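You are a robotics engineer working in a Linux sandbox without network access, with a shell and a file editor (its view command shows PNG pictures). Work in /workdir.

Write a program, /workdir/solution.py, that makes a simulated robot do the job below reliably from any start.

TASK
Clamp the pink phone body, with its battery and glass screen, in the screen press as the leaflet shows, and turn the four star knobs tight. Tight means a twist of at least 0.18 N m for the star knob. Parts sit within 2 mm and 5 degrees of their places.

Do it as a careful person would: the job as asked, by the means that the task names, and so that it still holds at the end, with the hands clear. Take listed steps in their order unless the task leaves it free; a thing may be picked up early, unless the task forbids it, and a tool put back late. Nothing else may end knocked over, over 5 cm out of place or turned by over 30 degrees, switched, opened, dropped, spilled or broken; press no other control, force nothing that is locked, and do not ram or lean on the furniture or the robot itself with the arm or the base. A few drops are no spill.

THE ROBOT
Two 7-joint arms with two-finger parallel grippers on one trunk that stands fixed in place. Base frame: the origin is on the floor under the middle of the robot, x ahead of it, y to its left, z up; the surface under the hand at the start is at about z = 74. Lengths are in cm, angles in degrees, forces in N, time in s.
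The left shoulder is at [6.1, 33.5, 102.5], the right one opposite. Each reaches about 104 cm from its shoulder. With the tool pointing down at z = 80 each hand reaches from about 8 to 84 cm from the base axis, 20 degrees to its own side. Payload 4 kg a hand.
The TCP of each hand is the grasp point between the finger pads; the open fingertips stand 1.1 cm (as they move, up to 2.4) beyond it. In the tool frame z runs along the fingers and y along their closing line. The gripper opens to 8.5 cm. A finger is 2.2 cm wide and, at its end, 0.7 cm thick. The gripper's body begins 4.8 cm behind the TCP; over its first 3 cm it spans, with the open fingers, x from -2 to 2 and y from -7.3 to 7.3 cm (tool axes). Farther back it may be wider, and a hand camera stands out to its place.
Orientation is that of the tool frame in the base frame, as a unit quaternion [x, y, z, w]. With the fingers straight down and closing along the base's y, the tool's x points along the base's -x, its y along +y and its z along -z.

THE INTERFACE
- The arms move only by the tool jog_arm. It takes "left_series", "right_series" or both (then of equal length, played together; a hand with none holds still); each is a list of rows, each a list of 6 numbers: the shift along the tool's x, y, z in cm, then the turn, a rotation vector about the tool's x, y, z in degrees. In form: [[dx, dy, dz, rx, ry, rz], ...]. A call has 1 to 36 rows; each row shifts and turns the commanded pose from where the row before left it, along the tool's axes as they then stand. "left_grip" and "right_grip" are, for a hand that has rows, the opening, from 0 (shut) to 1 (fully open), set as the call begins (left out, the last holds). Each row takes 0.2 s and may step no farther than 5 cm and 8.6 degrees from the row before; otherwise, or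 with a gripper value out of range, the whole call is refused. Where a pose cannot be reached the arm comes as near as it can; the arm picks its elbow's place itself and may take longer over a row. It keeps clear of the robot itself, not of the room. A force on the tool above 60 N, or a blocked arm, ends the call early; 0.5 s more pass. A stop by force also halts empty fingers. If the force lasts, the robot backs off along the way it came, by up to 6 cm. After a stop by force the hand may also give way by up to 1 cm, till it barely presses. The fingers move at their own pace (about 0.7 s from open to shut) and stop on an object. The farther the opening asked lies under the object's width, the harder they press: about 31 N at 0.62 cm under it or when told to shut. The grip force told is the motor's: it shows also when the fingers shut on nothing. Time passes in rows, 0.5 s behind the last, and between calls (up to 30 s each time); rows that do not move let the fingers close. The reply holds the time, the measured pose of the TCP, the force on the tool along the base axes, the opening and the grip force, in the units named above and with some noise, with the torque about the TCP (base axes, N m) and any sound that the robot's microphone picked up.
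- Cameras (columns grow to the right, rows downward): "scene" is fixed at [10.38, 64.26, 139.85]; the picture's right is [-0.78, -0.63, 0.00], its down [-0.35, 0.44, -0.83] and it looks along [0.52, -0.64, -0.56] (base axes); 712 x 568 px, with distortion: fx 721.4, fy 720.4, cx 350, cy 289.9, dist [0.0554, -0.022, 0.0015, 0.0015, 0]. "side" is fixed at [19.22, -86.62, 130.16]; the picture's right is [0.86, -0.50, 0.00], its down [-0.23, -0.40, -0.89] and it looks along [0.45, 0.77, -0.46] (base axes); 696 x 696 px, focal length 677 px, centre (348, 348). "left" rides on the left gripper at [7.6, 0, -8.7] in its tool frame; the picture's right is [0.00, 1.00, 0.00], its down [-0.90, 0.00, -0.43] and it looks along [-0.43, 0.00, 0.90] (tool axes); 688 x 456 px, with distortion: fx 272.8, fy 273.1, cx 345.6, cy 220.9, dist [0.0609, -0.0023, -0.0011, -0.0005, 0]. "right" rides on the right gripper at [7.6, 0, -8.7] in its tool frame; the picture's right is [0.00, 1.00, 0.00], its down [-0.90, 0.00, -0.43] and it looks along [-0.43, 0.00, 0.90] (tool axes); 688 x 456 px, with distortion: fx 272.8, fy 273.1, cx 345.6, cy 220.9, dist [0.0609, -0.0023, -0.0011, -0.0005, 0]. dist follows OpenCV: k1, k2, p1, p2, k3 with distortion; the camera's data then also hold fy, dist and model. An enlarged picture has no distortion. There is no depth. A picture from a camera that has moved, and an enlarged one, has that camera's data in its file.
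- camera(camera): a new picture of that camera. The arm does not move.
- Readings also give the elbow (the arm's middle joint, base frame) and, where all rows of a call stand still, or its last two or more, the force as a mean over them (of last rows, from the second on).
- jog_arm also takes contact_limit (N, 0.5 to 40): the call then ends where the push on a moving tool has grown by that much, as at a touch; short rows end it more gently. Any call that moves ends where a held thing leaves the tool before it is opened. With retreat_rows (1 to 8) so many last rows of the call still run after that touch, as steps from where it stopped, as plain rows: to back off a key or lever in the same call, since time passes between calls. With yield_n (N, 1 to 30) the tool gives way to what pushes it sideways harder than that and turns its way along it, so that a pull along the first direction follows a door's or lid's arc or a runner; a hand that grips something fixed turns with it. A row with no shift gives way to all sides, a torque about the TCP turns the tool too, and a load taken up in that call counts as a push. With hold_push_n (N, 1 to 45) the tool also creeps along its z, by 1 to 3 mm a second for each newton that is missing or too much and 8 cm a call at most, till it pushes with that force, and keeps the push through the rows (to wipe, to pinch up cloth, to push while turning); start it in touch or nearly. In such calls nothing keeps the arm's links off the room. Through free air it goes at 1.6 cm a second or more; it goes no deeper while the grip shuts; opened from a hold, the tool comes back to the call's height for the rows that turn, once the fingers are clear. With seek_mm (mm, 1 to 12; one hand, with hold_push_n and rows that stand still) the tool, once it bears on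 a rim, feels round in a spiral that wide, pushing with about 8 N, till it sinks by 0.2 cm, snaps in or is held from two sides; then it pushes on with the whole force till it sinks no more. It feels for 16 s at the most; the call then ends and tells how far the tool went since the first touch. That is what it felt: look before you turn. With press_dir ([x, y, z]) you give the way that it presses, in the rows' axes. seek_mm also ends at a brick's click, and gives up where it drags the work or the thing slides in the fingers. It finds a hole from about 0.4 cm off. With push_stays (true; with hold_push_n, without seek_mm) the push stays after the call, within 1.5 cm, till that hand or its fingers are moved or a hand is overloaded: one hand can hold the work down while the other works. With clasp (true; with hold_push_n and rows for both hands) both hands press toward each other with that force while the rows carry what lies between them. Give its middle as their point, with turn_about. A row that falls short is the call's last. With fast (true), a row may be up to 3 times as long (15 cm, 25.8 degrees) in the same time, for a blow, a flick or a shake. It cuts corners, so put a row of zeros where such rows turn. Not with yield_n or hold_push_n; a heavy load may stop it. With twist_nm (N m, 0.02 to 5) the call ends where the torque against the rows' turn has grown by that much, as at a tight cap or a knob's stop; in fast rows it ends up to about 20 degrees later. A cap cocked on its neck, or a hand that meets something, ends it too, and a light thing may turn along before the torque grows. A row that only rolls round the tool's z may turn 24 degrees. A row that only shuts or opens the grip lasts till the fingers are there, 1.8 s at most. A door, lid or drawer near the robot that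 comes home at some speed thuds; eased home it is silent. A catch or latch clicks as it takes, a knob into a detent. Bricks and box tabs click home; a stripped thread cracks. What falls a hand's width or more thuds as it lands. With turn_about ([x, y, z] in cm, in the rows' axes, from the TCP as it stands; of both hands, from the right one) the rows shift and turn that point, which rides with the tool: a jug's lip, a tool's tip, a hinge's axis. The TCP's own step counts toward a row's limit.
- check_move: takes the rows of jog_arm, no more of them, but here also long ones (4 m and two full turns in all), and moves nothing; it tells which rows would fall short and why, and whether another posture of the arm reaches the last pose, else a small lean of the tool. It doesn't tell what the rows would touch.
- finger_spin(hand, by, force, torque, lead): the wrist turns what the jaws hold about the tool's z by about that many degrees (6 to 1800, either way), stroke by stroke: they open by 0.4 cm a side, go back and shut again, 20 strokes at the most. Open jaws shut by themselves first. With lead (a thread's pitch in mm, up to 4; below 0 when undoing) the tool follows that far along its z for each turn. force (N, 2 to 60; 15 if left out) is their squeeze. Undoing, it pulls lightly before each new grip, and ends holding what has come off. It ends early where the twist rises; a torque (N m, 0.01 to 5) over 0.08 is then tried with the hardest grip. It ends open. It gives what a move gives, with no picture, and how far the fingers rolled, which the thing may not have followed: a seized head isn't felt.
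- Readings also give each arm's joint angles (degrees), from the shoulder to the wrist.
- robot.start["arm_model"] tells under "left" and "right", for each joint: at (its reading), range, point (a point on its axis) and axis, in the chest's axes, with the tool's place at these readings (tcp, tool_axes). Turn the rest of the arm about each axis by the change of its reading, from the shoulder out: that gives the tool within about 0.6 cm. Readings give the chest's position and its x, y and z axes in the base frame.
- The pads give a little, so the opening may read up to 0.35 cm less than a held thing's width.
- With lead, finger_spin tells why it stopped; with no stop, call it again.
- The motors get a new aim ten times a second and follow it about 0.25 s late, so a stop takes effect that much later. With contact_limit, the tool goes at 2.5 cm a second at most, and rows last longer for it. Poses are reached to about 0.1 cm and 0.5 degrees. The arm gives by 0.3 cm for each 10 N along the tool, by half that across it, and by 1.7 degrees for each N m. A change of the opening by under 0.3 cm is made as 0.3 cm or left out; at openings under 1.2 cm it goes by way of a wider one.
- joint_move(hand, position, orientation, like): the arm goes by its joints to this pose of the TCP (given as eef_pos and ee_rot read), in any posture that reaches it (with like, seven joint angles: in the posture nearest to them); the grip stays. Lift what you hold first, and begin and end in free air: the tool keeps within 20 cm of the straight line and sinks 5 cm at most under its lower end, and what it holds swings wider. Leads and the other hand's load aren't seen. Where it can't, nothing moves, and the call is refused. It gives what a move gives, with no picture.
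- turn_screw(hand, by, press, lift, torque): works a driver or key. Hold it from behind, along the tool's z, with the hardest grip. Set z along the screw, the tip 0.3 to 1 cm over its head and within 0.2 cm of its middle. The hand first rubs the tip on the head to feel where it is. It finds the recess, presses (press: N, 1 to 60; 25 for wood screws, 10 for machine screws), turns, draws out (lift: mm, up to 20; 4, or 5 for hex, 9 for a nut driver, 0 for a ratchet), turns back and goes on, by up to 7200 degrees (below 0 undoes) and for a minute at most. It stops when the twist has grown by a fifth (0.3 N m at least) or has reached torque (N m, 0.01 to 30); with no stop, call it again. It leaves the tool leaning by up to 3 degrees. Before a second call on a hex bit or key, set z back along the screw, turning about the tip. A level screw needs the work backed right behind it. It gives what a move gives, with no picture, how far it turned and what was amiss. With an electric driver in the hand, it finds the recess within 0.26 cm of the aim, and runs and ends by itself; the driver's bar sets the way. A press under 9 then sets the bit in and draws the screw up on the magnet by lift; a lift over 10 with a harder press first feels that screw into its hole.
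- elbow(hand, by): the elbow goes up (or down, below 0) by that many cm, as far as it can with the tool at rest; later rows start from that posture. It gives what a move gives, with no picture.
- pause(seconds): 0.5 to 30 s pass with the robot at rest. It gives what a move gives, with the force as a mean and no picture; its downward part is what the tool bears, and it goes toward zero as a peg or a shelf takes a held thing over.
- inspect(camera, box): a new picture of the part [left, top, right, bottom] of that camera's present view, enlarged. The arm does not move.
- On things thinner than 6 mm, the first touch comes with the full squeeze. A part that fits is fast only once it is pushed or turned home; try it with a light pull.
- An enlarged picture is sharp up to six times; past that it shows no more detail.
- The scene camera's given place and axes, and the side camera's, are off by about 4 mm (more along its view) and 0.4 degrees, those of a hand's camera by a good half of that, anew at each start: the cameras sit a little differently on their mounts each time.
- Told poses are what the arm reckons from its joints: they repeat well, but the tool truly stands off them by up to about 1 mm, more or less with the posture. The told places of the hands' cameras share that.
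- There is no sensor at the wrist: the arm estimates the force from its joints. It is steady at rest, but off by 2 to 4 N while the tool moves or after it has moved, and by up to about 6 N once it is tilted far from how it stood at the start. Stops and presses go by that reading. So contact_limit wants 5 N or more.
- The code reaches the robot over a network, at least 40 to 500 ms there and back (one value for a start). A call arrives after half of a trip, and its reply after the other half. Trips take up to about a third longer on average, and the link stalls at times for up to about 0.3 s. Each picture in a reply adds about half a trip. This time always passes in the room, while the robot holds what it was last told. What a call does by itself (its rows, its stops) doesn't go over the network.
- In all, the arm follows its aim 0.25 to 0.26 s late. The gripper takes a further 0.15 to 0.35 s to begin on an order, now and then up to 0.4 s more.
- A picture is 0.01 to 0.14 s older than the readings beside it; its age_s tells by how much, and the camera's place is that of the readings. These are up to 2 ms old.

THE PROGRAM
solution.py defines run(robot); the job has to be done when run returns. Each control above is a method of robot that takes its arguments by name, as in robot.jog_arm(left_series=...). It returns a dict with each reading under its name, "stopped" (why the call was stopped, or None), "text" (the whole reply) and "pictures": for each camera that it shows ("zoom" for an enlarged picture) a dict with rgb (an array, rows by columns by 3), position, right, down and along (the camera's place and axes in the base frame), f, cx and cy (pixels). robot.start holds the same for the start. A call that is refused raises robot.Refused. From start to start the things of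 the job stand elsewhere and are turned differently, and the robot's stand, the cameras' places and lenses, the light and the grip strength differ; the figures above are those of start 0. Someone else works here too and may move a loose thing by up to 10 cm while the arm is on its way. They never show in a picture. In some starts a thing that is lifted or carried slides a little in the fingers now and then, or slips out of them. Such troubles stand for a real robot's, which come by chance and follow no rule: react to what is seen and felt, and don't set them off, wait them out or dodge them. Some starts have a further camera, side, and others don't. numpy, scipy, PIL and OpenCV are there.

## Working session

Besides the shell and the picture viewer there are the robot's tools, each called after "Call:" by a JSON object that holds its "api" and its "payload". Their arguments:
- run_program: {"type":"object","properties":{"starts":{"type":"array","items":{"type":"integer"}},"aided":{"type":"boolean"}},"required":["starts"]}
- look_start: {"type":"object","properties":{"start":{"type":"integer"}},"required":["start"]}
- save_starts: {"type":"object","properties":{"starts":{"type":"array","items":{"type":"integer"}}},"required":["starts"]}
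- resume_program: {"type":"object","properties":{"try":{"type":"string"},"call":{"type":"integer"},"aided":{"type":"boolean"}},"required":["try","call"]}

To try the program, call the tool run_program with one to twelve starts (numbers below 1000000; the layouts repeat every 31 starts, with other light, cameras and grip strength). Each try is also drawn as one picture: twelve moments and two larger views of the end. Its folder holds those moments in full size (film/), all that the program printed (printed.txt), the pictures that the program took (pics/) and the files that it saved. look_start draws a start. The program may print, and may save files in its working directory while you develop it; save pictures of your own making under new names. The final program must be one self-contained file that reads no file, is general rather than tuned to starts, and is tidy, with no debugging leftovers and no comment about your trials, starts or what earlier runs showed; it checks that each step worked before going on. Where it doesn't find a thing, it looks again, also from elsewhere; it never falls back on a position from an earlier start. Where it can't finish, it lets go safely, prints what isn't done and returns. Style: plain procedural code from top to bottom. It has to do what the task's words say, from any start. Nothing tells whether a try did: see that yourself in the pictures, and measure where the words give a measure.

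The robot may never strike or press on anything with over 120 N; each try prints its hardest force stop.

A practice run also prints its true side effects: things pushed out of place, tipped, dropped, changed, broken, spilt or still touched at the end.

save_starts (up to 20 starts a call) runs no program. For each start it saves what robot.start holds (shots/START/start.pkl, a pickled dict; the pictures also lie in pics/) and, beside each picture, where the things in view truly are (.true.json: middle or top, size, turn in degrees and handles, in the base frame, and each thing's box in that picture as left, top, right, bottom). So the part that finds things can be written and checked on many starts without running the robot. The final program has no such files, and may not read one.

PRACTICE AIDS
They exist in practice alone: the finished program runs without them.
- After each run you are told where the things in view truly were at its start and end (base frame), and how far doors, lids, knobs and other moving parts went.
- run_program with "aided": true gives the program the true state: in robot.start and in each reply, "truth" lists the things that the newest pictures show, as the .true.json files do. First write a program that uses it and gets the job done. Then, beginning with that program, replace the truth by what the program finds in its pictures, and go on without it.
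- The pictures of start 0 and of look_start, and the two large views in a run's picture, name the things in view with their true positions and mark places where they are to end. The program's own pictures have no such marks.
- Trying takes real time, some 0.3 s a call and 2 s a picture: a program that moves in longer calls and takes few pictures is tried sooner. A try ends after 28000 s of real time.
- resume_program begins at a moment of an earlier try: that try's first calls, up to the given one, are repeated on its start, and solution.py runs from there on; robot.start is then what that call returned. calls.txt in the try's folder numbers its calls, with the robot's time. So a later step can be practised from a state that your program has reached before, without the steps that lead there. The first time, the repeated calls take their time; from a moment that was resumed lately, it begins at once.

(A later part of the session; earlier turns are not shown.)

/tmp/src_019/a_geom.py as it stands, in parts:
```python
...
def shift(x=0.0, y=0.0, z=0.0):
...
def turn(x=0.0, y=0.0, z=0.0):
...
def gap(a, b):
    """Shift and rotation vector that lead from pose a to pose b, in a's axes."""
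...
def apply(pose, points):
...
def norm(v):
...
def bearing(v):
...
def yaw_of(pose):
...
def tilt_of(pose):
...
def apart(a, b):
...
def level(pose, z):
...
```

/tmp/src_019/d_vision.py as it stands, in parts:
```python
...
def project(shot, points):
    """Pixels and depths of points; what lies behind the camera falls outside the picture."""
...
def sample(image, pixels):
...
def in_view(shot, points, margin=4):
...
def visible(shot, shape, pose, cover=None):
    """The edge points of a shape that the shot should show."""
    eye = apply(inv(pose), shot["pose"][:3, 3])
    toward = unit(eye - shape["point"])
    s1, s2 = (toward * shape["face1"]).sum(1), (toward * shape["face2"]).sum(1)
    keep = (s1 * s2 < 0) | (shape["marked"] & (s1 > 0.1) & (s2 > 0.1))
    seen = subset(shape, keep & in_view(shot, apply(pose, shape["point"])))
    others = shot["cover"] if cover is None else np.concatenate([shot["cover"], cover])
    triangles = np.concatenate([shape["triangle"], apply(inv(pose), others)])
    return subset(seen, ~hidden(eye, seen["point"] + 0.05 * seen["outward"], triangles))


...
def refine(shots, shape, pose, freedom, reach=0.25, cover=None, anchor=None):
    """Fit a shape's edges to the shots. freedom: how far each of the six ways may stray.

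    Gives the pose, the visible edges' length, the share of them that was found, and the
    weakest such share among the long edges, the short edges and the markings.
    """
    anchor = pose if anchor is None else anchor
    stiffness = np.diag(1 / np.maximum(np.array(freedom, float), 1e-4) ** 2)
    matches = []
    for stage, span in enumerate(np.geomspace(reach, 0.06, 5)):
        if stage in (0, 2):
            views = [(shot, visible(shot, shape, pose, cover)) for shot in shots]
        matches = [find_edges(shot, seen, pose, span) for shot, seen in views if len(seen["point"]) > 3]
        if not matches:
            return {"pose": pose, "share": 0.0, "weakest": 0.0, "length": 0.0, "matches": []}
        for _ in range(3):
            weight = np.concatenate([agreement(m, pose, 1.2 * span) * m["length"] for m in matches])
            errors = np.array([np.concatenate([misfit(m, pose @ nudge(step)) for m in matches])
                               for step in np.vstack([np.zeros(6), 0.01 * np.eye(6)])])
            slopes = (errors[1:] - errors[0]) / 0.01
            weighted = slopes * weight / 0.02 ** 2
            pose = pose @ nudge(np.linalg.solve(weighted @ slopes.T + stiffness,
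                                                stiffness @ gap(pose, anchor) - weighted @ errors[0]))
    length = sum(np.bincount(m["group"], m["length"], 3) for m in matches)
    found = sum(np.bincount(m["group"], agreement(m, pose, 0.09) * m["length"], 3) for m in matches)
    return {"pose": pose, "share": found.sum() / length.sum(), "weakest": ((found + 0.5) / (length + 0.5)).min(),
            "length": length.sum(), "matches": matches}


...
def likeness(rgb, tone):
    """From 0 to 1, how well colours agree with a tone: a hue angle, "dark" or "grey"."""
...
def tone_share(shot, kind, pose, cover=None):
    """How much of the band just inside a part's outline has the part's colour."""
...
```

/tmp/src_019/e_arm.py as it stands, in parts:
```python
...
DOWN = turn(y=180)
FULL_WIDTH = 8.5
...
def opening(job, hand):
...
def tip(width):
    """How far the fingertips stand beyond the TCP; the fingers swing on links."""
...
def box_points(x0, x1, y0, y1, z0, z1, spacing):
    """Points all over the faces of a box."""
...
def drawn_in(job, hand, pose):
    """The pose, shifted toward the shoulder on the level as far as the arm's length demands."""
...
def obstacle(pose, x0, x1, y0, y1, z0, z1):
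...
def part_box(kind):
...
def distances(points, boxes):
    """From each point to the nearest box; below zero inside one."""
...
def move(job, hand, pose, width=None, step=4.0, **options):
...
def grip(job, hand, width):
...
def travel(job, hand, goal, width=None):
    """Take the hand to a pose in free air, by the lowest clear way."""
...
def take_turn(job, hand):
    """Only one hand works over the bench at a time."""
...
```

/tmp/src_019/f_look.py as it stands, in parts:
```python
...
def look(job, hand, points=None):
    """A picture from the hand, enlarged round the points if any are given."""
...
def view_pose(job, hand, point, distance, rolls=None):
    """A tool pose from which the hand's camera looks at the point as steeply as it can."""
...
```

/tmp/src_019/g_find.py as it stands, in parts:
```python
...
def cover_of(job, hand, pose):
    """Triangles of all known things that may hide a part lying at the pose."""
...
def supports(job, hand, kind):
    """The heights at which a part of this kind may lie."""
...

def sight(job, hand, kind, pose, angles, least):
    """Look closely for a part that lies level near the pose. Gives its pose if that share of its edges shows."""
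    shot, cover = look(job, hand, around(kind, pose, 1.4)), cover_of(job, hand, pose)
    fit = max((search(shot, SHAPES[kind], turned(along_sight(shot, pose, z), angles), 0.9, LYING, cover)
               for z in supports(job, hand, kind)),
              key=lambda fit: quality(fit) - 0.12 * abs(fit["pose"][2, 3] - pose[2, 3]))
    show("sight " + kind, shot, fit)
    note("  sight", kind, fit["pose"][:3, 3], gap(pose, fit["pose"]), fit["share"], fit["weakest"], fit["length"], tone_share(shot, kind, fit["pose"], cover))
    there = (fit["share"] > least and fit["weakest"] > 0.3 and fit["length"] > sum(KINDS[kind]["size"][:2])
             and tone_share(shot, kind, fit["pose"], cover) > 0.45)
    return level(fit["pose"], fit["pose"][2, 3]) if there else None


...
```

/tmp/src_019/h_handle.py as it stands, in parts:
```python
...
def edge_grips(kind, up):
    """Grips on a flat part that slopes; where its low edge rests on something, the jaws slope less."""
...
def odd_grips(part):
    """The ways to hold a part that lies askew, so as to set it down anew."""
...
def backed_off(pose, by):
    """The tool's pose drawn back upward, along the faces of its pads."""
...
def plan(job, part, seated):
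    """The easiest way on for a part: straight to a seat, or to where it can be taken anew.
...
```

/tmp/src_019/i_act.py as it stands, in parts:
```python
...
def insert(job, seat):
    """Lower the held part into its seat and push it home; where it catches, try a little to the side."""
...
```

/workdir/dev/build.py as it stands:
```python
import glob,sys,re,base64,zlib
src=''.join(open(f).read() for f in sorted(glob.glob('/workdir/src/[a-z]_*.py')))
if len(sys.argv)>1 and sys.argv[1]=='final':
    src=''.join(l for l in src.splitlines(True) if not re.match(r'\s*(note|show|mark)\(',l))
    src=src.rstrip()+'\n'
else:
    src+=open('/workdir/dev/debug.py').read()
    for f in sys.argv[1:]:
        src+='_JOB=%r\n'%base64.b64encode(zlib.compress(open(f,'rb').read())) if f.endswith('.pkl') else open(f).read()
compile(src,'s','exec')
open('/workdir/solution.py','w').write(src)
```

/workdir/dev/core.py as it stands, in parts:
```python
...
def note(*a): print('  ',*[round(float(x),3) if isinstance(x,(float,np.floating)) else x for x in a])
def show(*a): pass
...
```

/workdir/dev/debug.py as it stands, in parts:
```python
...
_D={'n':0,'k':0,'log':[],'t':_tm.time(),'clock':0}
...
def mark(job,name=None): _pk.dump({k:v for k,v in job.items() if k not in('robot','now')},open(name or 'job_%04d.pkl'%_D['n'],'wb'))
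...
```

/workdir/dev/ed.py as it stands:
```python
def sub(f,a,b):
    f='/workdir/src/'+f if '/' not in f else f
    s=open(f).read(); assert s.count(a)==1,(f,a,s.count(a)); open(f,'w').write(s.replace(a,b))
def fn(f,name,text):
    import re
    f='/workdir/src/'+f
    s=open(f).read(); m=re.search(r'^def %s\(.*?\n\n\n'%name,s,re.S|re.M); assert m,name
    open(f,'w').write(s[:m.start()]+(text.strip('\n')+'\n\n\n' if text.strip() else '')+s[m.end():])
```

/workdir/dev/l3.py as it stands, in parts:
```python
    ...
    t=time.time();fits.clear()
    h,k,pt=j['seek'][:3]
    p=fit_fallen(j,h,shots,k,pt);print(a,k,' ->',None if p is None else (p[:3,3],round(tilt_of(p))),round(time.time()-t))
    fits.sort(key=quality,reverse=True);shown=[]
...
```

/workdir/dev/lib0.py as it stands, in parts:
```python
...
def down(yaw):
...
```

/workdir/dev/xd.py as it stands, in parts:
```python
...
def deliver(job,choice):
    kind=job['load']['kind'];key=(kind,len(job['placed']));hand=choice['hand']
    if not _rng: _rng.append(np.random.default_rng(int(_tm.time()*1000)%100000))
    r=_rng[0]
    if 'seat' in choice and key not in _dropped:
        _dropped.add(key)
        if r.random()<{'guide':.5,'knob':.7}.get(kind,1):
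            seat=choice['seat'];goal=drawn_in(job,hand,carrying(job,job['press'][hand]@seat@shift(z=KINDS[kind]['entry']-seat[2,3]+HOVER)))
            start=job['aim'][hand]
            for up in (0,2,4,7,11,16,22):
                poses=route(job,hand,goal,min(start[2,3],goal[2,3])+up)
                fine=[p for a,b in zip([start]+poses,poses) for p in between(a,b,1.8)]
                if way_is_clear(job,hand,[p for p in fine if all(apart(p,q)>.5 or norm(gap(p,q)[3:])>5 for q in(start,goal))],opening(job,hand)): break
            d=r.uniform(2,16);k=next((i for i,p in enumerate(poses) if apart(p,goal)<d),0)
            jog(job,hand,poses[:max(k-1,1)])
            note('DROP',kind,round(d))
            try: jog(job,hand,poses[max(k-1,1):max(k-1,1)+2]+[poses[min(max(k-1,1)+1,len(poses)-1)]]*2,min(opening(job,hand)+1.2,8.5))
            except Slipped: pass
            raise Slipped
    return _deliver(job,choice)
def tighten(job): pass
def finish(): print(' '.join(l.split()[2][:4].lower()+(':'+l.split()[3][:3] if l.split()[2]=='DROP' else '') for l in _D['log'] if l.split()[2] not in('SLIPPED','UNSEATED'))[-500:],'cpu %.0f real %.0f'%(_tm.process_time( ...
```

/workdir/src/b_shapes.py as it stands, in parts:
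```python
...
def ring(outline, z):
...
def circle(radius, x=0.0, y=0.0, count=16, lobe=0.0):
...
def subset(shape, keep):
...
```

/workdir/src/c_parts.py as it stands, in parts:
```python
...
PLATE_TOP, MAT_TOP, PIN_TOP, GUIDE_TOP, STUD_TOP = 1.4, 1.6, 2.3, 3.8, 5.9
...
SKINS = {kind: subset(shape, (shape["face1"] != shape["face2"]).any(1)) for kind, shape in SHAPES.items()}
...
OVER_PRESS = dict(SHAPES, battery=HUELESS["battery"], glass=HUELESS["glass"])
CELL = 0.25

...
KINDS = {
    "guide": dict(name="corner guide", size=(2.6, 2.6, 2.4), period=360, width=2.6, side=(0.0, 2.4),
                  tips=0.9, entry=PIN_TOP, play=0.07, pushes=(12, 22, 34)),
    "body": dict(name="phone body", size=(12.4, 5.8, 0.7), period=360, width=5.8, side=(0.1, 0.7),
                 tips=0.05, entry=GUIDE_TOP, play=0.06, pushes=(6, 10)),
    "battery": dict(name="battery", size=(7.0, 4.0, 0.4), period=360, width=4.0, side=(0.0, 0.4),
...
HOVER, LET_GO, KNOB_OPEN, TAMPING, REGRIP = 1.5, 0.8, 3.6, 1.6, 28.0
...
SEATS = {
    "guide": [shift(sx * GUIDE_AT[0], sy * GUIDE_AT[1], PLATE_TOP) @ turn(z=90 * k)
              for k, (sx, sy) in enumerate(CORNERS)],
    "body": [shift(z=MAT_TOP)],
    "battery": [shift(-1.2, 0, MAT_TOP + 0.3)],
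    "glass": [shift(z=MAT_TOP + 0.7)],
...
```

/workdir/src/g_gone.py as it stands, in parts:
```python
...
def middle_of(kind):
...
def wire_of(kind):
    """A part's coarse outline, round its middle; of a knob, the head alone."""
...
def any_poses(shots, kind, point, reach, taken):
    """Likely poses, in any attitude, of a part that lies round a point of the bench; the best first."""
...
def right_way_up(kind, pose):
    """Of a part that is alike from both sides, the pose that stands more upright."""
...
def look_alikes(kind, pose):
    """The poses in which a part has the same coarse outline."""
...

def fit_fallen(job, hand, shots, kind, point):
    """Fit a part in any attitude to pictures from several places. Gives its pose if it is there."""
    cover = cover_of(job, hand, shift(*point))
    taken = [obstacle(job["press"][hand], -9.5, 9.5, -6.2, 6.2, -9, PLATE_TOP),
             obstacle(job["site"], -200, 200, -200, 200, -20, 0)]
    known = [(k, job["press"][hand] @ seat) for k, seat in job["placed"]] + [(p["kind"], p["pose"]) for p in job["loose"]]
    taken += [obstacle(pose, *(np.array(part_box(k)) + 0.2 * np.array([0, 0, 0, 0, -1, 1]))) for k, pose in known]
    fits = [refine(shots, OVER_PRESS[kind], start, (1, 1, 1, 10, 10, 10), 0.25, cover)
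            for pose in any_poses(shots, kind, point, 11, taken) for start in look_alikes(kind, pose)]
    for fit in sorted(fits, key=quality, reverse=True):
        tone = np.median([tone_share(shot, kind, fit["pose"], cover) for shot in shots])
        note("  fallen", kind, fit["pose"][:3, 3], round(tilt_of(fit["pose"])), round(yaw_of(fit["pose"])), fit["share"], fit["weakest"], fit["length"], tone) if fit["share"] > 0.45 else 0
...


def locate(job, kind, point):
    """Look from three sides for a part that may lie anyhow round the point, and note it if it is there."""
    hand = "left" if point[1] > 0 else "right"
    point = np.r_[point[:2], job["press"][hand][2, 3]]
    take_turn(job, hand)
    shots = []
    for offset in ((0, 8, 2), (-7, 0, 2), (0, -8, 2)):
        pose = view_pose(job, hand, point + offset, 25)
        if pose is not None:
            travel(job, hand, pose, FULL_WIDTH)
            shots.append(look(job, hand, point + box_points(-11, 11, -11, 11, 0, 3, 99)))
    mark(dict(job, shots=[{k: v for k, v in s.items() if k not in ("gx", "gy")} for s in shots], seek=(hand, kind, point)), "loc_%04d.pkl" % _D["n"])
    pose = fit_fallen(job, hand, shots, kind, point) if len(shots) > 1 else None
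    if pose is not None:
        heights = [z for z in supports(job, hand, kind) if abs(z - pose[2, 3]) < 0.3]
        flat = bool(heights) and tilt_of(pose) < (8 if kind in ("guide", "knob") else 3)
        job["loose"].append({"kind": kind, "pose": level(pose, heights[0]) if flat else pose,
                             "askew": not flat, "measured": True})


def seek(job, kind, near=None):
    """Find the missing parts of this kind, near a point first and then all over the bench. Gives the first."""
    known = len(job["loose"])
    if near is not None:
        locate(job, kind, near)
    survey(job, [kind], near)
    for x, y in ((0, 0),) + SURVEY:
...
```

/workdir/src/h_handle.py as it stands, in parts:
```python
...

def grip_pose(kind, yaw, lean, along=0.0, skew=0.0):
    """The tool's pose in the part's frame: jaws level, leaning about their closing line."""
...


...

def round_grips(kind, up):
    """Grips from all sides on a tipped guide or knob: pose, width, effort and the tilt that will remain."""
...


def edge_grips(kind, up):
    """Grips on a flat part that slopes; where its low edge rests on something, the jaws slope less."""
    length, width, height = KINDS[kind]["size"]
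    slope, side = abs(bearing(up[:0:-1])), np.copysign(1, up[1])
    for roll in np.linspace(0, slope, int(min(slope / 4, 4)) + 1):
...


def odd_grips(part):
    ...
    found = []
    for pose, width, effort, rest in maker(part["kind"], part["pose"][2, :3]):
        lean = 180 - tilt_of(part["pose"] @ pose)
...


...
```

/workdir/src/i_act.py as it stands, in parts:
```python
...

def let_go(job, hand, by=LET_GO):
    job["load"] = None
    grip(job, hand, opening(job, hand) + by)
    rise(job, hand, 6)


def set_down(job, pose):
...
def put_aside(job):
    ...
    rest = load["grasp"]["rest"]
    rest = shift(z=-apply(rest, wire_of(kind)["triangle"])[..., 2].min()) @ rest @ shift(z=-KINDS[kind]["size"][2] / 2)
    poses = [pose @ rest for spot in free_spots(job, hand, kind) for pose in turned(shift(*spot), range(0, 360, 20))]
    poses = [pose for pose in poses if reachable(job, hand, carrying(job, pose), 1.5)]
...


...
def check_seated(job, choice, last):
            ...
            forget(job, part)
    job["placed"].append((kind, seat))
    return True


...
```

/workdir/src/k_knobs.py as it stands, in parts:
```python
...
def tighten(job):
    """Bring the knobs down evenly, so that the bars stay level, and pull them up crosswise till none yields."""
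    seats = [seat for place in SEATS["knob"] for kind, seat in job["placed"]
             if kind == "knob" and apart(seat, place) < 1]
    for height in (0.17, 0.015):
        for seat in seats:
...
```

View /workdir/view/a.png

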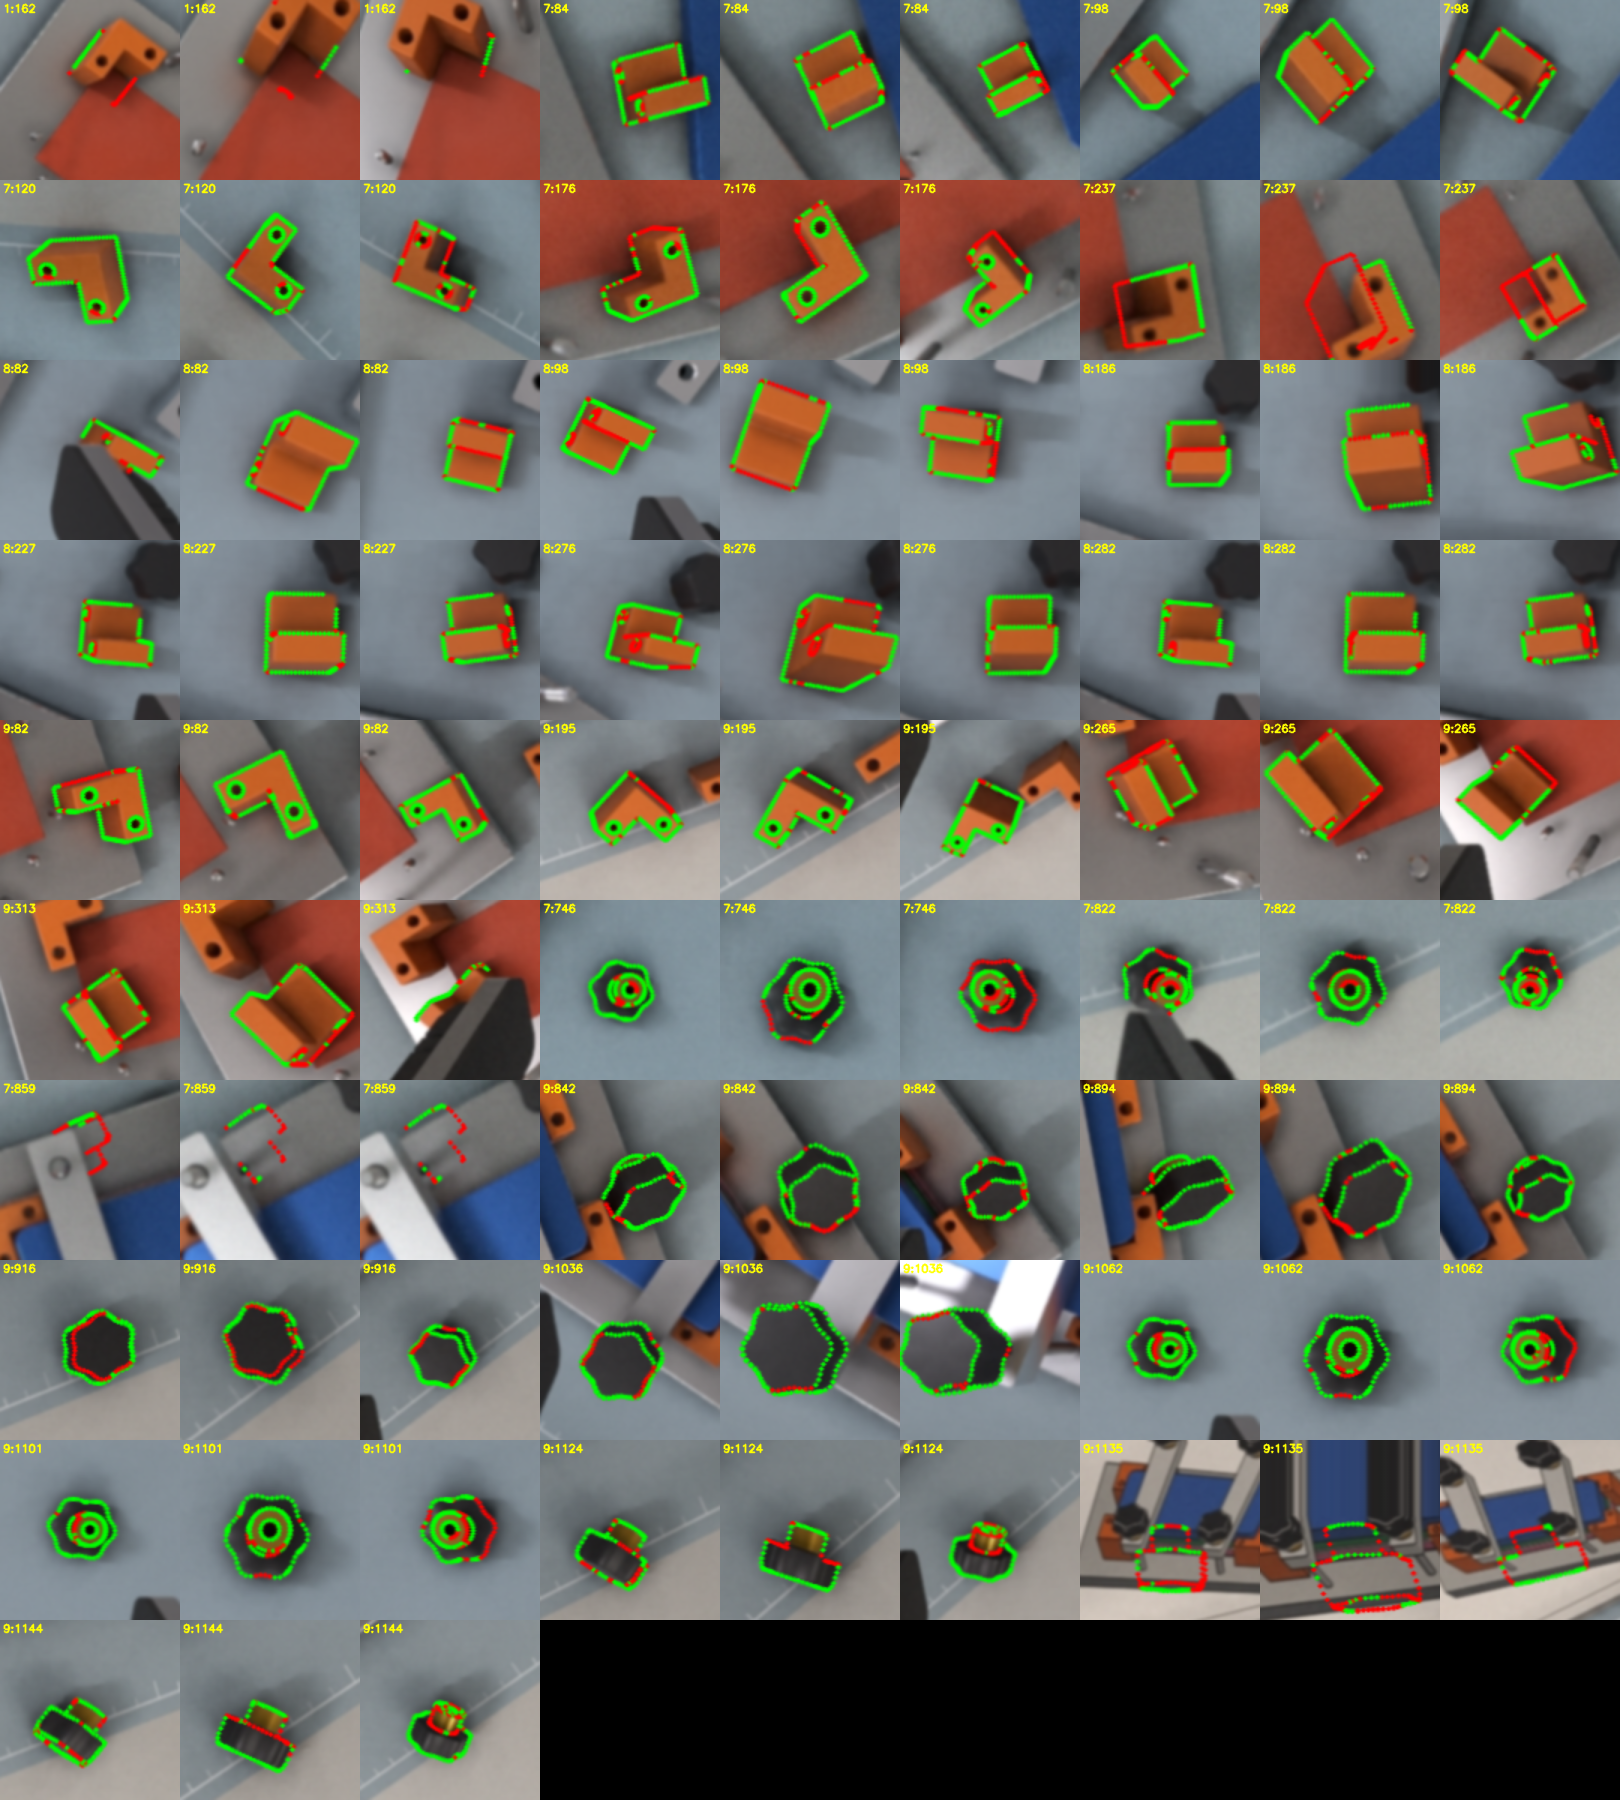

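```bash
cd /workdir; cat > /tmp/e1.py <<'E'
import sys;sys.path.insert(0,'/workdir/dev')
from ed import *
sub('d_vision.py','''    seen = subset(shape, keep & in_view(shot, apply(pose, shape["point"])))
''','''    shortened = shape["length"] * np.where(s1 == s2, np.interp(s1, (0.2, 0.5), (0.02, 1)), 1)
    seen = subset(dict(shape, length=shortened), keep & in_view(shot, apply(pose, shape["point"])))
''')
sub('d_vision.py','''            return {"pose": pose, "share": 0.0, "weakest": 0.0, "length": 0.0, "matches": []}''','''            return {"pose": pose, "share": 0.0, "outline": 0.0, "weakest": 0.0, "length": 0.0, "matches": []}''')
sub('d_vision.py','''    return {"pose": pose, "share": found.sum() / length.sum(), "weakest": ((found + 0.5) / (length + 0.5)).min(),
            "length": length.sum(), "matches": matches}''','''    shares = (found + 0.5) / (length + 0.5)
    return {"pose": pose, "share": found.sum() / length.sum(), "outline": shares[:2].min(), "weakest": shares.min(),
            "length": length.sum(), "matches": matches}''')
sub('d_vision.py','''    Gives the pose, the visible edges' length, the share of them that was found, and the
    weakest such share among the long edges, the short edges and the markings.''','''    Gives the pose, the visible edges' length and the share of them that was found; "outline" is
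    the lower such share of the long and the short edges, and "weakest" counts the markings too.''')
E
python /tmp/e1.py; (python dev/l3.py 1:212 1:249 1:295 1:306 1:393 1:440 1:457 1:518 1:580 1:625 1:647 1:708 1:715 1:721 1:728 1:734 1:740 1:746 1:752 7:312 7:373 7:450 7:512 7:574 7:638 7:684 9:374 9:435 9:451 9:524 9:587 9:650 9:702 9:738 9:794 2>&1 | cut -c1-110 | awk '/->/{h=$1" "$2" "($4=="None"?"None":"ok");getline;print h,$0}')
```

```text
1:212 body ok      [64.  -1.6 77.4] 16 0.89 0.83 [31. 72. 74.] [0.83 0.83 0.96]
1:249 body ok      [53.8 -9.7 74.1] 0 0.92 0.88 [31. 71. 71.] [0.88 0.92 0.94]
1:295 battery None      [57.6  5.5 74.2] 59 0.41 0.38 [17. 41. 41.] [0.36 0.45 0.39]
1:306 battery ok      [58.   6.3 74.8] 15 0.71 0.38 [26. 42. 71.] [0.75 0.37 0.9 ]
1:393 glass ok      [71.1 22.  75. ] 1 0.63 0.55 [33. 70. 28.] [0.71 0.55 0.72]
1:440 foam ok      [71.   4.6 75.3] 21 0.74 0.72 [32. 65.  0.] [0.71 0.76 0.  ]
1:457 foam ok      [71.   4.8 75.3] 19 0.77 0.73 [35. 70.  0.] [0.85 0.72 0.  ]
1:518 plate ok      [ 57.5 -18.4  74.7] 14 0.75 0.70 [38. 68.  0.] [0.83 0.7  0.  ]
1:580 bar ok      [ 74.4 -19.   74. ] 2 0.72 0.69 [18. 95. 14.] [0.73 0.72 0.68]
1:625 bar ok      [ 61.4 -18.2  75. ] 92 0.67 0.63 [16. 83.  3.] [0.62 0.68 0.56]
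1:647 bar None      [ 48.8 -12.   74.8] 84 0.73 0.25 [13. 83.  3.] [0.63 0.76 0.11]
1:708 bar None      [65.6 -8.6 78.2] 0 0.76 0.26 [13. 77. 13.] [0.74 0.85 0.23]
1:715 bar ok      [68.1 18.9 75.5] 76 0.61 0.41 [16. 83.  1.] [0.39 0.66 0.  ]
1:721 bar None      [52.2 15.7 76.1] 71 0.49 0.30 [18. 95.  1.] [0.28 0.54 0.  ]
1:728 bar None      [ 53.1 -25.2  73.2] 88 0.57 0.18 [15. 71.  2.] [0.15 0.67 0.  ]
1:734 bar None      [ 81.6 -19.4  77. ] 82 0.53 0.51 [ 7. 67.  0.] [0.47 0.54 0.25]
1:740 bar ok      [82.2 -8.  74.1] 78 0.76 0.29 [16. 71.  0.] [0.27 0.87 0.19]
1:746 bar None      [82.3 -5.2 74. ] 80 0.72 0.33 [16. 71.  0.] [0.31 0.82 0.24]
1:752 bar ok      [82.4 -3.3 73.7] 82 0.78 0.35 [16. 71.  0.] [0.33 0.89 0.23]
7:312 body ok      [57.7 16.7 77.8] 0 0.78 0.74 [31. 72. 68.] [0.73 0.77 0.8 ]
7:373 battery ok      [56.3 23.8 74.7] 15 0.71 0.63 [26. 42. 71.] [0.63 0.64 0.78]
7:450 glass ok      [64.7 23.7 75.2] 12 0.68 0.60 [31. 69. 24.] [0.77 0.59 0.78]
7:512 foam ok      [68.6 24.9 75. ] 4 0.77 0.71 [33. 72.  0.] [0.71 0.8  0.  ]
7:574 plate ok      [59.5 -4.4 74.9] 12 0.64 0.48 [36. 70.  0.] [0.47 0.72 0.  ]
7:638 bar ok      [65.2 -5.6 74. ] 0 0.66 0.62 [14. 94. 14.] [0.67 0.67 0.61]
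7:684 bar ok      [69.7  7.1 74. ] 9 0.80 0.63 [16. 71. 14.] [0.76 0.84 0.62]
9:374 body ok      [58.2 16.4 77.8] 0 0.84 0.75 [32. 69. 69.] [0.74 0.77 0.97]
9:435 battery None      [64.9 25.5 75. ] 72 0.52 0.40 [26. 42.  0.] [0.39 0.6  0.45]
9:451 battery ok      [55.4 21.6 74.9] 15 0.64 0.50 [25. 42. 71.] [0.65 0.5  0.73]
9:524 glass ok      [61.8 20.1 76.5] 24 0.75 0.71 [32. 66. 26.] [0.74 0.71 0.87]
9:587 foam ok      [63.3 19.6 76.8] 26 0.87 0.77 [31. 68.  0.] [0.76 0.92 0.  ]
9:650 plate ok      [59.1  4.7 77.8] 5 0.70 0.63 [37. 71.  0.] [0.85 0.63 0.  ]
9:702 bar ok      [38.1  9.  73.9] 12 0.72 0.65 [16. 83. 14.] [0.64 0.7  0.9 ]
9:738 bar ok      [50.4 12.  73.9] 20 0.71 0.51 [18. 83. 14.] [0.49 0.74 0.82]
9:794 bar ok      [50.8 11.8 74. ] 2 0.81 0.72 [16. 81. 12.] [0.75 0.83 0.71]
```

```bash
cd /workdir; cat runs/01[89]_start*/log.txt runs/01[3-7]_start*/log.txt | grep "  sight" | awk '{k=$4; s=$(NF-3); w=$(NF-2); l=$(NF-1); t=$NF; if(s>0.5&&w>0.3&&t>0.45) print k,l,s,w}' | sort -k1,1 -k2,2n | awk '{if($1!=p){n=0;p=$1;printf "\n%s: ",$1} if(n++<14) printf "%.0f(%.2f) ",$2,$3}'; echo; cat runs/01[3-9]_start*/log.txt | grep "  sight" | awk '{k=$4; s=$(NF-3); w=$(NF-2); l=$(NF-1); t=$NF; if(s>0.5&&w>0.3&&t>0.45) print k,s,l}' | sort -k1,1 -k2,2n | awk '{if($1!=p){n=0;p=$1;printf "\n%s: ",$1} if(n++%3==0&&n<75) printf "%.2f ",$2}'
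```

```text
bar: 10(0.99) 23(0.96) 29(0.94) 29(0.95) 29(0.62) 32(0.91) 32(0.95) 32(0.95) 32(0.96) 34(0.89) 34(0.89) 34(0.89) 34(0.91) 34(0.91) 
battery: 7(0.98) 11(0.92) 37(0.53) 38(0.75) 39(0.73) 39(0.75) 40(0.76) 40(0.76) 41(0.64) 41(0.53) 41(0.63) 41(0.63) 42(0.53) 42(0.54) 
body: 45(0.72) 53(0.84) 60(0.88) 63(0.86) 63(0.88) 63(0.88) 63(0.89) 63(0.89) 63(0.90) 63(0.90) 63(0.90) 63(0.90) 63(0.90) 63(0.90) 
foam: 35(0.95) 35(0.95) 35(0.95) 35(0.95) 35(0.95) 36(0.74) 36(0.76) 36(0.79) 36(0.86) 36(0.87) 36(0.88) 36(0.88) 36(0.90) 36(0.90) 
glass: 44(0.88) 45(0.65) 45(0.70) 45(0.71) 45(0.71) 45(0.71) 45(0.73) 45(0.74) 45(0.74) 45(0.75) 45(0.76) 45(0.76) 45(0.76) 45(0.76) 
guide: 16(0.85) 17(0.85) 18(0.95) 18(0.85) 18(0.86) 18(0.87) 18(0.87) 18(0.87) 18(0.88) 18(0.88) 18(0.88) 18(0.88) 18(0.89) 18(0.90) 
knob: 6(0.93) 8(0.63) 8(0.71) 8(0.60) 9(0.95) 10(0.74) 11(0.52) 11(0.97) 11(0.97) 11(0.98) 11(0.98) 11(0.97) 11(0.99) 12(0.99) 
plate: 30(0.91) 30(0.96) 30(0.96) 34(0.95) 34(0.96) 35(0.90) 35(0.91) 35(0.93) 35(0.96) 35(0.96) 35(0.97) 36(0.95) 36(0.95) 36(0.95) 

bar: 0.62 0.67 0.86 0.86 0.87 0.89 0.90 0.91 0.92 0.92 0.92 0.92 0.93 0.94 0.94 0.94 0.95 0.95 0.96 0.96 
battery: 0.52 0.53 0.53 0.54 0.54 0.63 0.71 0.72 0.72 0.73 0.75 0.76 0.81 0.82 0.83 0.84 0.85 0.86 0.87 0.88 0.89 0.90 0.93 
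body: 0.72 0.88 0.89 0.90 0.90 0.91 0.92 0.93 0.94 0.94 0.95 
foam: 0.74 0.86 0.88 0.90 0.91 0.91 0.93 0.95 0.95 0.95 0.96 
glass: 0.65 0.71 0.74 0.76 0.76 0.80 0.81 0.83 0.87 0.93 
guide: 0.82 0.85 0.86 0.87 0.87 0.88 0.89 0.90 0.91 0.92 0.92 0.92 0.93 0.93 0.93 0.94 0.94 0.94 0.94 0.94 0.94 0.94 0.94 0.95 0.95 
knob: 0.52 0.55 0.59 0.60 0.61 0.61 0.62 0.62 0.62 0.63 0.63 0.64 0.64 0.66 0.67 0.71 0.74 0.75 0.77 0.79 0.80 0.81 0.82 0.83 0.83 
plate: 0.72 0.87 0.87 0.89 0.90 0.91 0.93 0.95 0.96 0.96 
```

```bash
cd /workdir; cat > /tmp/e1.py <<'E'
import sys;sys.path.insert(0,'/workdir/dev')
from ed import *
sub('d_vision.py','"outline": 0.0','"ends": 0.0')
sub('d_vision.py','''    shares = (found + 0.5) / (length + 0.5)
    return {"pose": pose, "share": found.sum() / length.sum(), "outline": shares[:2].min(), "weakest": shares.min(),
            "length": length.sum(), "matches": matches}''','''    return {"pose": pose, "matches": matches, "length": length.sum(), "share": found.sum() / length.sum(),
            "weakest": ((found + 0.5) / (length + 0.5)).min(), "ends": found[::2].sum() / (length[::2].sum() + 0.5)}''')
sub('d_vision.py','''    Gives the pose, the visible edges' length and the share of them that was found; "outline" is
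    the lower such share of the long and the short edges, and "weakest" counts the markings too.''','''    Gives the pose, the visible edges' length and the share of them that was found. "weakest" is the lowest
    such share among the short edges, the long edges and the markings; "ends" leaves the long edges out.''')
fn('g_gone.py','fit_fallen','''
def fit_fallen(job, hand, shots, kind, point, reach, guesses=()):
    """Fit a part in any attitude to pictures from several places. Gives the likely fits, the best first."""
    cover = cover_of(job, hand, shift(*point))
    ground = [obstacle(job["press"][hand], -9.5, 9.5, -6.2, 6.2, -9, PLATE_TOP),
              obstacle(job["site"], -200, 200, -200, 200, -20, 0)]
    known = [(k, job["press"][hand] @ seat) for k, seat in job["placed"]] + [(p["kind"], p["pose"]) for p in job["loose"]]
    taken = ground + [obstacle(pose, *(np.array(part_box(k)) + (0, 0, 0, 0, -0.1, 0.1))) for k, pose in known]
    starts = [start for pose in any_poses(shots, kind, point, reach, taken) for start in look_alikes(kind, pose)]
    fits = [refine(shots, OVER_PRESS[kind], start, (1, 1, 1, 10, 10, 10), 0.25, cover) for start in [*starts, *guesses]]
    return [fit for fit in sorted(fits, key=quality, reverse=True)
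            if fit["share"] > 0.4 and fit["length"] > 3 * sum(KINDS[kind]["size"][:2])
            and distances(apply(fit["pose"], SKINS[kind]["point"]), ground).min() > -0.5
            and not any(k == kind and norm(gap(pose, fit["pose"])[:3]) < 0.8 for k, pose in known)
            and np.median([tone_share(shot, kind, fit["pose"], cover) for shot in shots]) > 0.4]


def look_round(job, hand, point, reach):
    """Pictures from three sides of what lies within reach of a point."""
    shots = []
    for offset in ((0, 8, 0), (-7, 0, 0), (0, -8, 0)):
        pose = view_pose(job, hand, point + offset, 25)
        if pose is not None:
            travel(job, hand, pose, FULL_WIDTH)
            shots.append(look(job, hand, point + box_points(-reach, reach, -reach, reach, -2, 1, 99)))
    return shots
''')
fn('g_gone.py','locate','''
def locate(job, kind, point):
    """Look for a part that may lie anyhow round the point, widely and then closely, and note it if it is there."""
    hand, size = "left" if point[1] > 0 else "right", KINDS[kind]["size"][0]
    bench = job["press"][hand][2, 3]
    take_turn(job, hand)
    shots = look_round(job, hand, np.r_[point[:2], bench + 2], 11)
    mark(dict(job, shots=[{k: v for k, v in s.items() if k not in ("gx", "gy")} for s in shots], seek=(hand, kind, np.r_[point[:2], bench], 11)), "loc_%04d.pkl" % _D["n"])
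    rough = fit_fallen(job, hand, shots, kind, np.r_[point[:2], bench], 11) if len(shots) > 1 else []
    guesses = [fit["pose"] for fit in rough]
    for guess in guesses[:1] + [other for other in guesses if apart(other, guesses[0]) > 4][:1]:
        middle = apply(guess, (0, 0, middle_of(kind)))
        close = look_round(job, hand, middle, size / 2 + 1.5)
        mark(dict(job, shots=[{k: v for k, v in s.items() if k not in ("gx", "gy")} for s in close], seek=(hand, kind, np.r_[middle[:2], bench], 2.5)), "loc_%04d.pkl" % _D["n"])
        for fit in fit_fallen(job, hand, close + shots[len(close):], kind, np.r_[middle[:2], bench], 2.5, [guess]):
            if fit["share"] > 0.58 and fit["ends"] > 0.43 and fit["weakest"] > 0.2:
                note("  fallen", kind, fit["pose"][:3, 3], round(tilt_of(fit["pose"])), round(yaw_of(fit["pose"])), fit["share"], fit["ends"], fit["weakest"], gap(guess, fit["pose"]).round(1))
                show("fallen0 " + kind, close[0], fit); show("fallen1 " + kind, close[len(close) // 2], fit); show("fallen2 " + kind, close[-1], fit)
                pose = right_way_up(kind, fit["pose"])
                heights = [z for z in supports(job, hand, kind) if abs(z - pose[2, 3]) < 0.3]
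                flat = bool(heights) and tilt_of(pose) < (8 if size < 3 else 3)
                job["loose"].append({"kind": kind, "pose": level(pose, heights[0]) if flat else pose,
                                     "askew": not flat, "measured": True})
                return
        note("  not there", kind, middle)
''')
sub('g_find.py','''             and tone_share(shot, kind, fit["pose"], cover) > 0.45)
''','''             and tone_share(shot, kind, fit["pose"], cover) > 0.45
             and not (kind == "knob" and foot_shows(shot, fit["pose"])))
''')
sub('g_find.py','''def sight(''','''def foot_shows(shot, pose):
    """Whether there is brass where an upright knob would have its dark top."""
    pixels = project(shot, apply(pose, ring(circle(0.5), KINDS["knob"]["size"][2])))[0]
    return likeness(sample(shot["rgb"], pixels[None]), BRASS).mean() > 0.3


def sight(''')
sub('c_parts.py','''CELL = 0.25''','''BRASS, CELL = 78, 0.25''')
sub('i_act.py','''    job["placed"].append((kind, seat))''','''    job["placed"].append((kind, seat @ shift(z=0.5) if kind == "knob" else seat))''')
sub('k_knobs.py','''    seats = [seat for place in SEATS["knob"] for kind, seat in job["placed"]
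             if kind == "knob" and apart(seat, place) < 1]
''','''    seats = SEATS["knob"]
''')
fn('i_act.py','let_go','''
def let_go(job, hand, by=LET_GO):
    job["load"] = None
    grip(job, hand, opening(job, hand) + by)
    move(job, hand, drawn_in(job, hand, backed_off(job["aim"][hand], 6)), step=1.5)
''')
sub('i_act.py','''    rest = shift(z=-apply(rest, wire_of(kind)["triangle"])[..., 2].min()) @ rest @ shift(z=-KINDS[kind]["size"][2] / 2)
''','''    rest = shift(z=-apply(rest, SKINS[kind]["triangle"])[..., 2].min()) @ rest
''')
fn('h_handle.py','round_grips','''
def round_grips(kind, lying):
    """Grips from all sides on a tipped guide or knob: pose, width, effort and how it can then be set down."""
    width, height = KINDS[kind]["width"], KINDS[kind]["size"][2]
    middle = shift(0.8, 0.8, 1.2) if kind == "guide" else shift(z=1.35)
    yaws = (0, 90, 180, 270) if kind == "guide" else bearing(lying[2]) + np.arange(0, 360, 45)
    for lean in range(-180, 180, 6):
        left = lean - np.clip(lean, -26, 50)
        for depth, across in BITES[:len(BITES) if kind == "guide" else 4]:
            bite = DOWN @ turn(y=lean) @ shift(across, 0, depth - tip(width))
            effort = 8 * abs(across) - 15 * depth
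            for yaw in yaws:
                cheek = apply(turn(z=-yaw), middle[:3, 3]) * (1, 0, 1)
                yield (turn(z=yaw) @ shift(*cheek) @ bite, width, effort + 1.5 * abs(left) + 0.3 * abs(lean),
                       turn(y=-left) @ turn(z=-yaw))
            for yaw in (45, 225) if kind == "guide" and not across else ():
                yield (turn(z=yaw) @ shift(z=1.2) @ bite, 3.65, effort + 10 + 1.5 * abs(left) + 0.3 * abs(lean),
                       turn(y=-left) @ turn(z=-yaw))
            for way in (90, -90):
                yield (shift(*middle[:2, 3], height / 2) @ turn(x=way) @ bite, height, effort + 300,
                       shift(*-lying[:3, 3]) @ lying)
''')
sub('h_handle.py','''def edge_grips(kind, up):''','''def edge_grips(kind, lying):''')
sub('h_handle.py','''    slope, side = abs(bearing(up[:0:-1])), np.copysign(1, up[1])''','''    slope, side = abs(bearing(lying[2, 2:0:-1])), np.copysign(1, lying[2, 1])''')
sub('h_handle.py','''maker(part["kind"], part["pose"][2, :3])''','''maker(part["kind"], part["pose"])''')
sub('h_handle.py','''def grip_pose(''','''# How far the pads reach past the middle of what they bear on, and how far they lie to its side.
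BITES = ((0.7, 0), (0.35, 0), (0.35, 0.7), (0.35, -0.7), (0.1, 0.95), (0.1, -0.95))


def grip_pose(''')
E
python /tmp/e1.py; sed -i "s/h,k,pt=j\['seek'\]\[:3\]/h,k,pt,reach=(j['seek']+(11,))[:4]/; s/p=fit_fallen(j,h,shots,k,pt);/p=next((f['pose'] for f in fit_fallen(j,h,shots,k,pt,reach) if f['share']>.58 and f['ends']>.43 and f['weakest']>.2),None);/" dev/l3.py
cat > dev/l4.py <<'E'
from core import *
for a in sys.argv[1:]:
    r,n=a.split(':');r=r if '_' in r else '019_start'+r
    j=pickle.load(open('runs/%s/loc_%04d.pkl'%(r,int(n)),'rb'));shots=j['shots']
    for s in shots: s['gx']=cv2.Sobel(s['rgb'],cv2.CV_32F,1,0)/8;s['gy']=cv2.Sobel(s['rgb'],cv2.CV_32F,0,1)/8
    h,k,pt,reach=(j['seek']+(11,))[:4];j['misses']=[]
    p=next((f['pose'] for f in fit_fallen(j,h,shots,k,pt,reach) if f['share']>.55 and f['ends']>.43 and f['weakest']>.2),None)
    if p is None: print(a,'none');continue
    part={'kind':k,'pose':right_way_up(k,p),'askew':True};j['loose'].append(part)
    t=time.time();c=plan(j,part,{})
    if not c: print(a,k,p[:3,3],'NO PLAN',time.time()-t);continue
    g=part['pose']@c['grasp']['pose'];pad=apply(g,[(x,0,tip(c['grasp']['width'])) for x in(-1.1,1.1)])
    print(a,k,p[:3,3].round(1),'tilt %.0f'%tilt_of(p),c['hand'],'lean %.0f rest %.0f w %.2f effort %.0f'%(180-tilt_of(g),tilt_of(c['grasp']['rest']),c['grasp']['width'],c['effort']+999),'tips',(pad[:,2]-apply(part['pose'],SKINS[k]['point'])[:,2].min()).round(2),'t %.0f'%(time.time()-t),len(odd_grips(part)))
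E
python dev/l4.py 7:84 7:98 7:176 8:82 8:98 8:186 8:282 9:265 9:313 7:746 7:822 9:842 9:1062 9:1124 1:625 1:647
```

```text
7:84 guide [58.8 -1.6 75.4] tilt 91 right lean 29 rest 10 w 2.60 effort 44 tips [1.1  0.04] t 1 484
7:98 guide [62.2 -3.2 75.2] tilt 90 left lean 24 rest 16 w 2.60 effort 52 tips [0.92 0.03] t 1 488
7:176 guide [57.7  9.4 75.6] tilt 8 left lean 8 rest 0 w 2.60 effort -8 tips [0.67 0.74] t 1 504
8:82 guide [ 60.6 -19.3  75.3] tilt 90 right lean 36 rest 4 w 2.60 effort 43 tips [1.62 0.33] t 1 508
8:98 guide [ 60.1 -19.2  75.3] tilt 90 right lean 36 rest 4 w 2.60 effort 37 tips [ 1.28 -0.01] t 1 508
8:186 guide [ 70.9 -11.5  75.4] tilt 90 right lean 0 rest 90 w 2.40 effort 295 tips [0.12 0.13] t 2 504
8:282 guide [ 70.9 -11.5  75.3] tilt 90 right lean 1 rest 90 w 2.40 effort 295 tips [0.11 0.16] t 2 496
9:265 guide [58.5 15.1 76.8] tilt 89 left lean 29 rest 10 w 2.60 effort 42 tips [1.08 0.02] t 1 492
9:313 guide [60.8 15.9 77. ] tilt 89 left lean 29 rest 10 w 2.60 effort 44 tips [1.1  0.03] t 1 476
7:746 knob [61.4 -5.5 76. ] tilt 178 left lean 40 rest 88 w 2.80 effort 192 tips [1.6  0.17] t 1 584
7:822 knob [48.  10.2 75.9] tilt 178 right lean 40 rest 88 w 2.80 effort 191 tips [1.58 0.17] t 1 584
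9:842 knob [59.8  0.8 75.9] tilt 47 left lean 34 rest 0 w 2.80 effort 20 tips [1.06 1.49] t 3 592
9:1062 knob [ 67.5 -14.3  76.1] tilt 180 right lean 42 rest 88 w 2.80 effort 193 tips [1.61 0.13] t 1 608
9:1124 knob [48.9  3.5 75.4] tilt 88 right lean 40 rest 0 w 2.80 effort 21 tips [1.56 0.14] t 1 480
1:625 bar [ 61.4 -18.2  75. ] tilt 92 right lean 0 rest 50 w 1.07 effort 89 tips [0.22 0.22] t 1 700
1:647 bar [ 48.8 -12.   74.8] tilt 84 left lean 0 rest 50 w 1.20 effort 84 tips [0.21 0.21] t 1 700
```

```bash
cd /workdir; python - <<'E'
s=open('dev/xd.py').read()
s=s.replace("if r.random()<{'guide':.5,'knob':.7}.get(kind,1):","if r.random()<{'guide':.8,'knob':1,'bar':1}.get(kind,.3):")
s=s.replace("def tighten(job): pass\n","")
open('dev/xe.py','w').write(s)
E
python dev/build.py dev/xe.py
```

```text
(no output)
```

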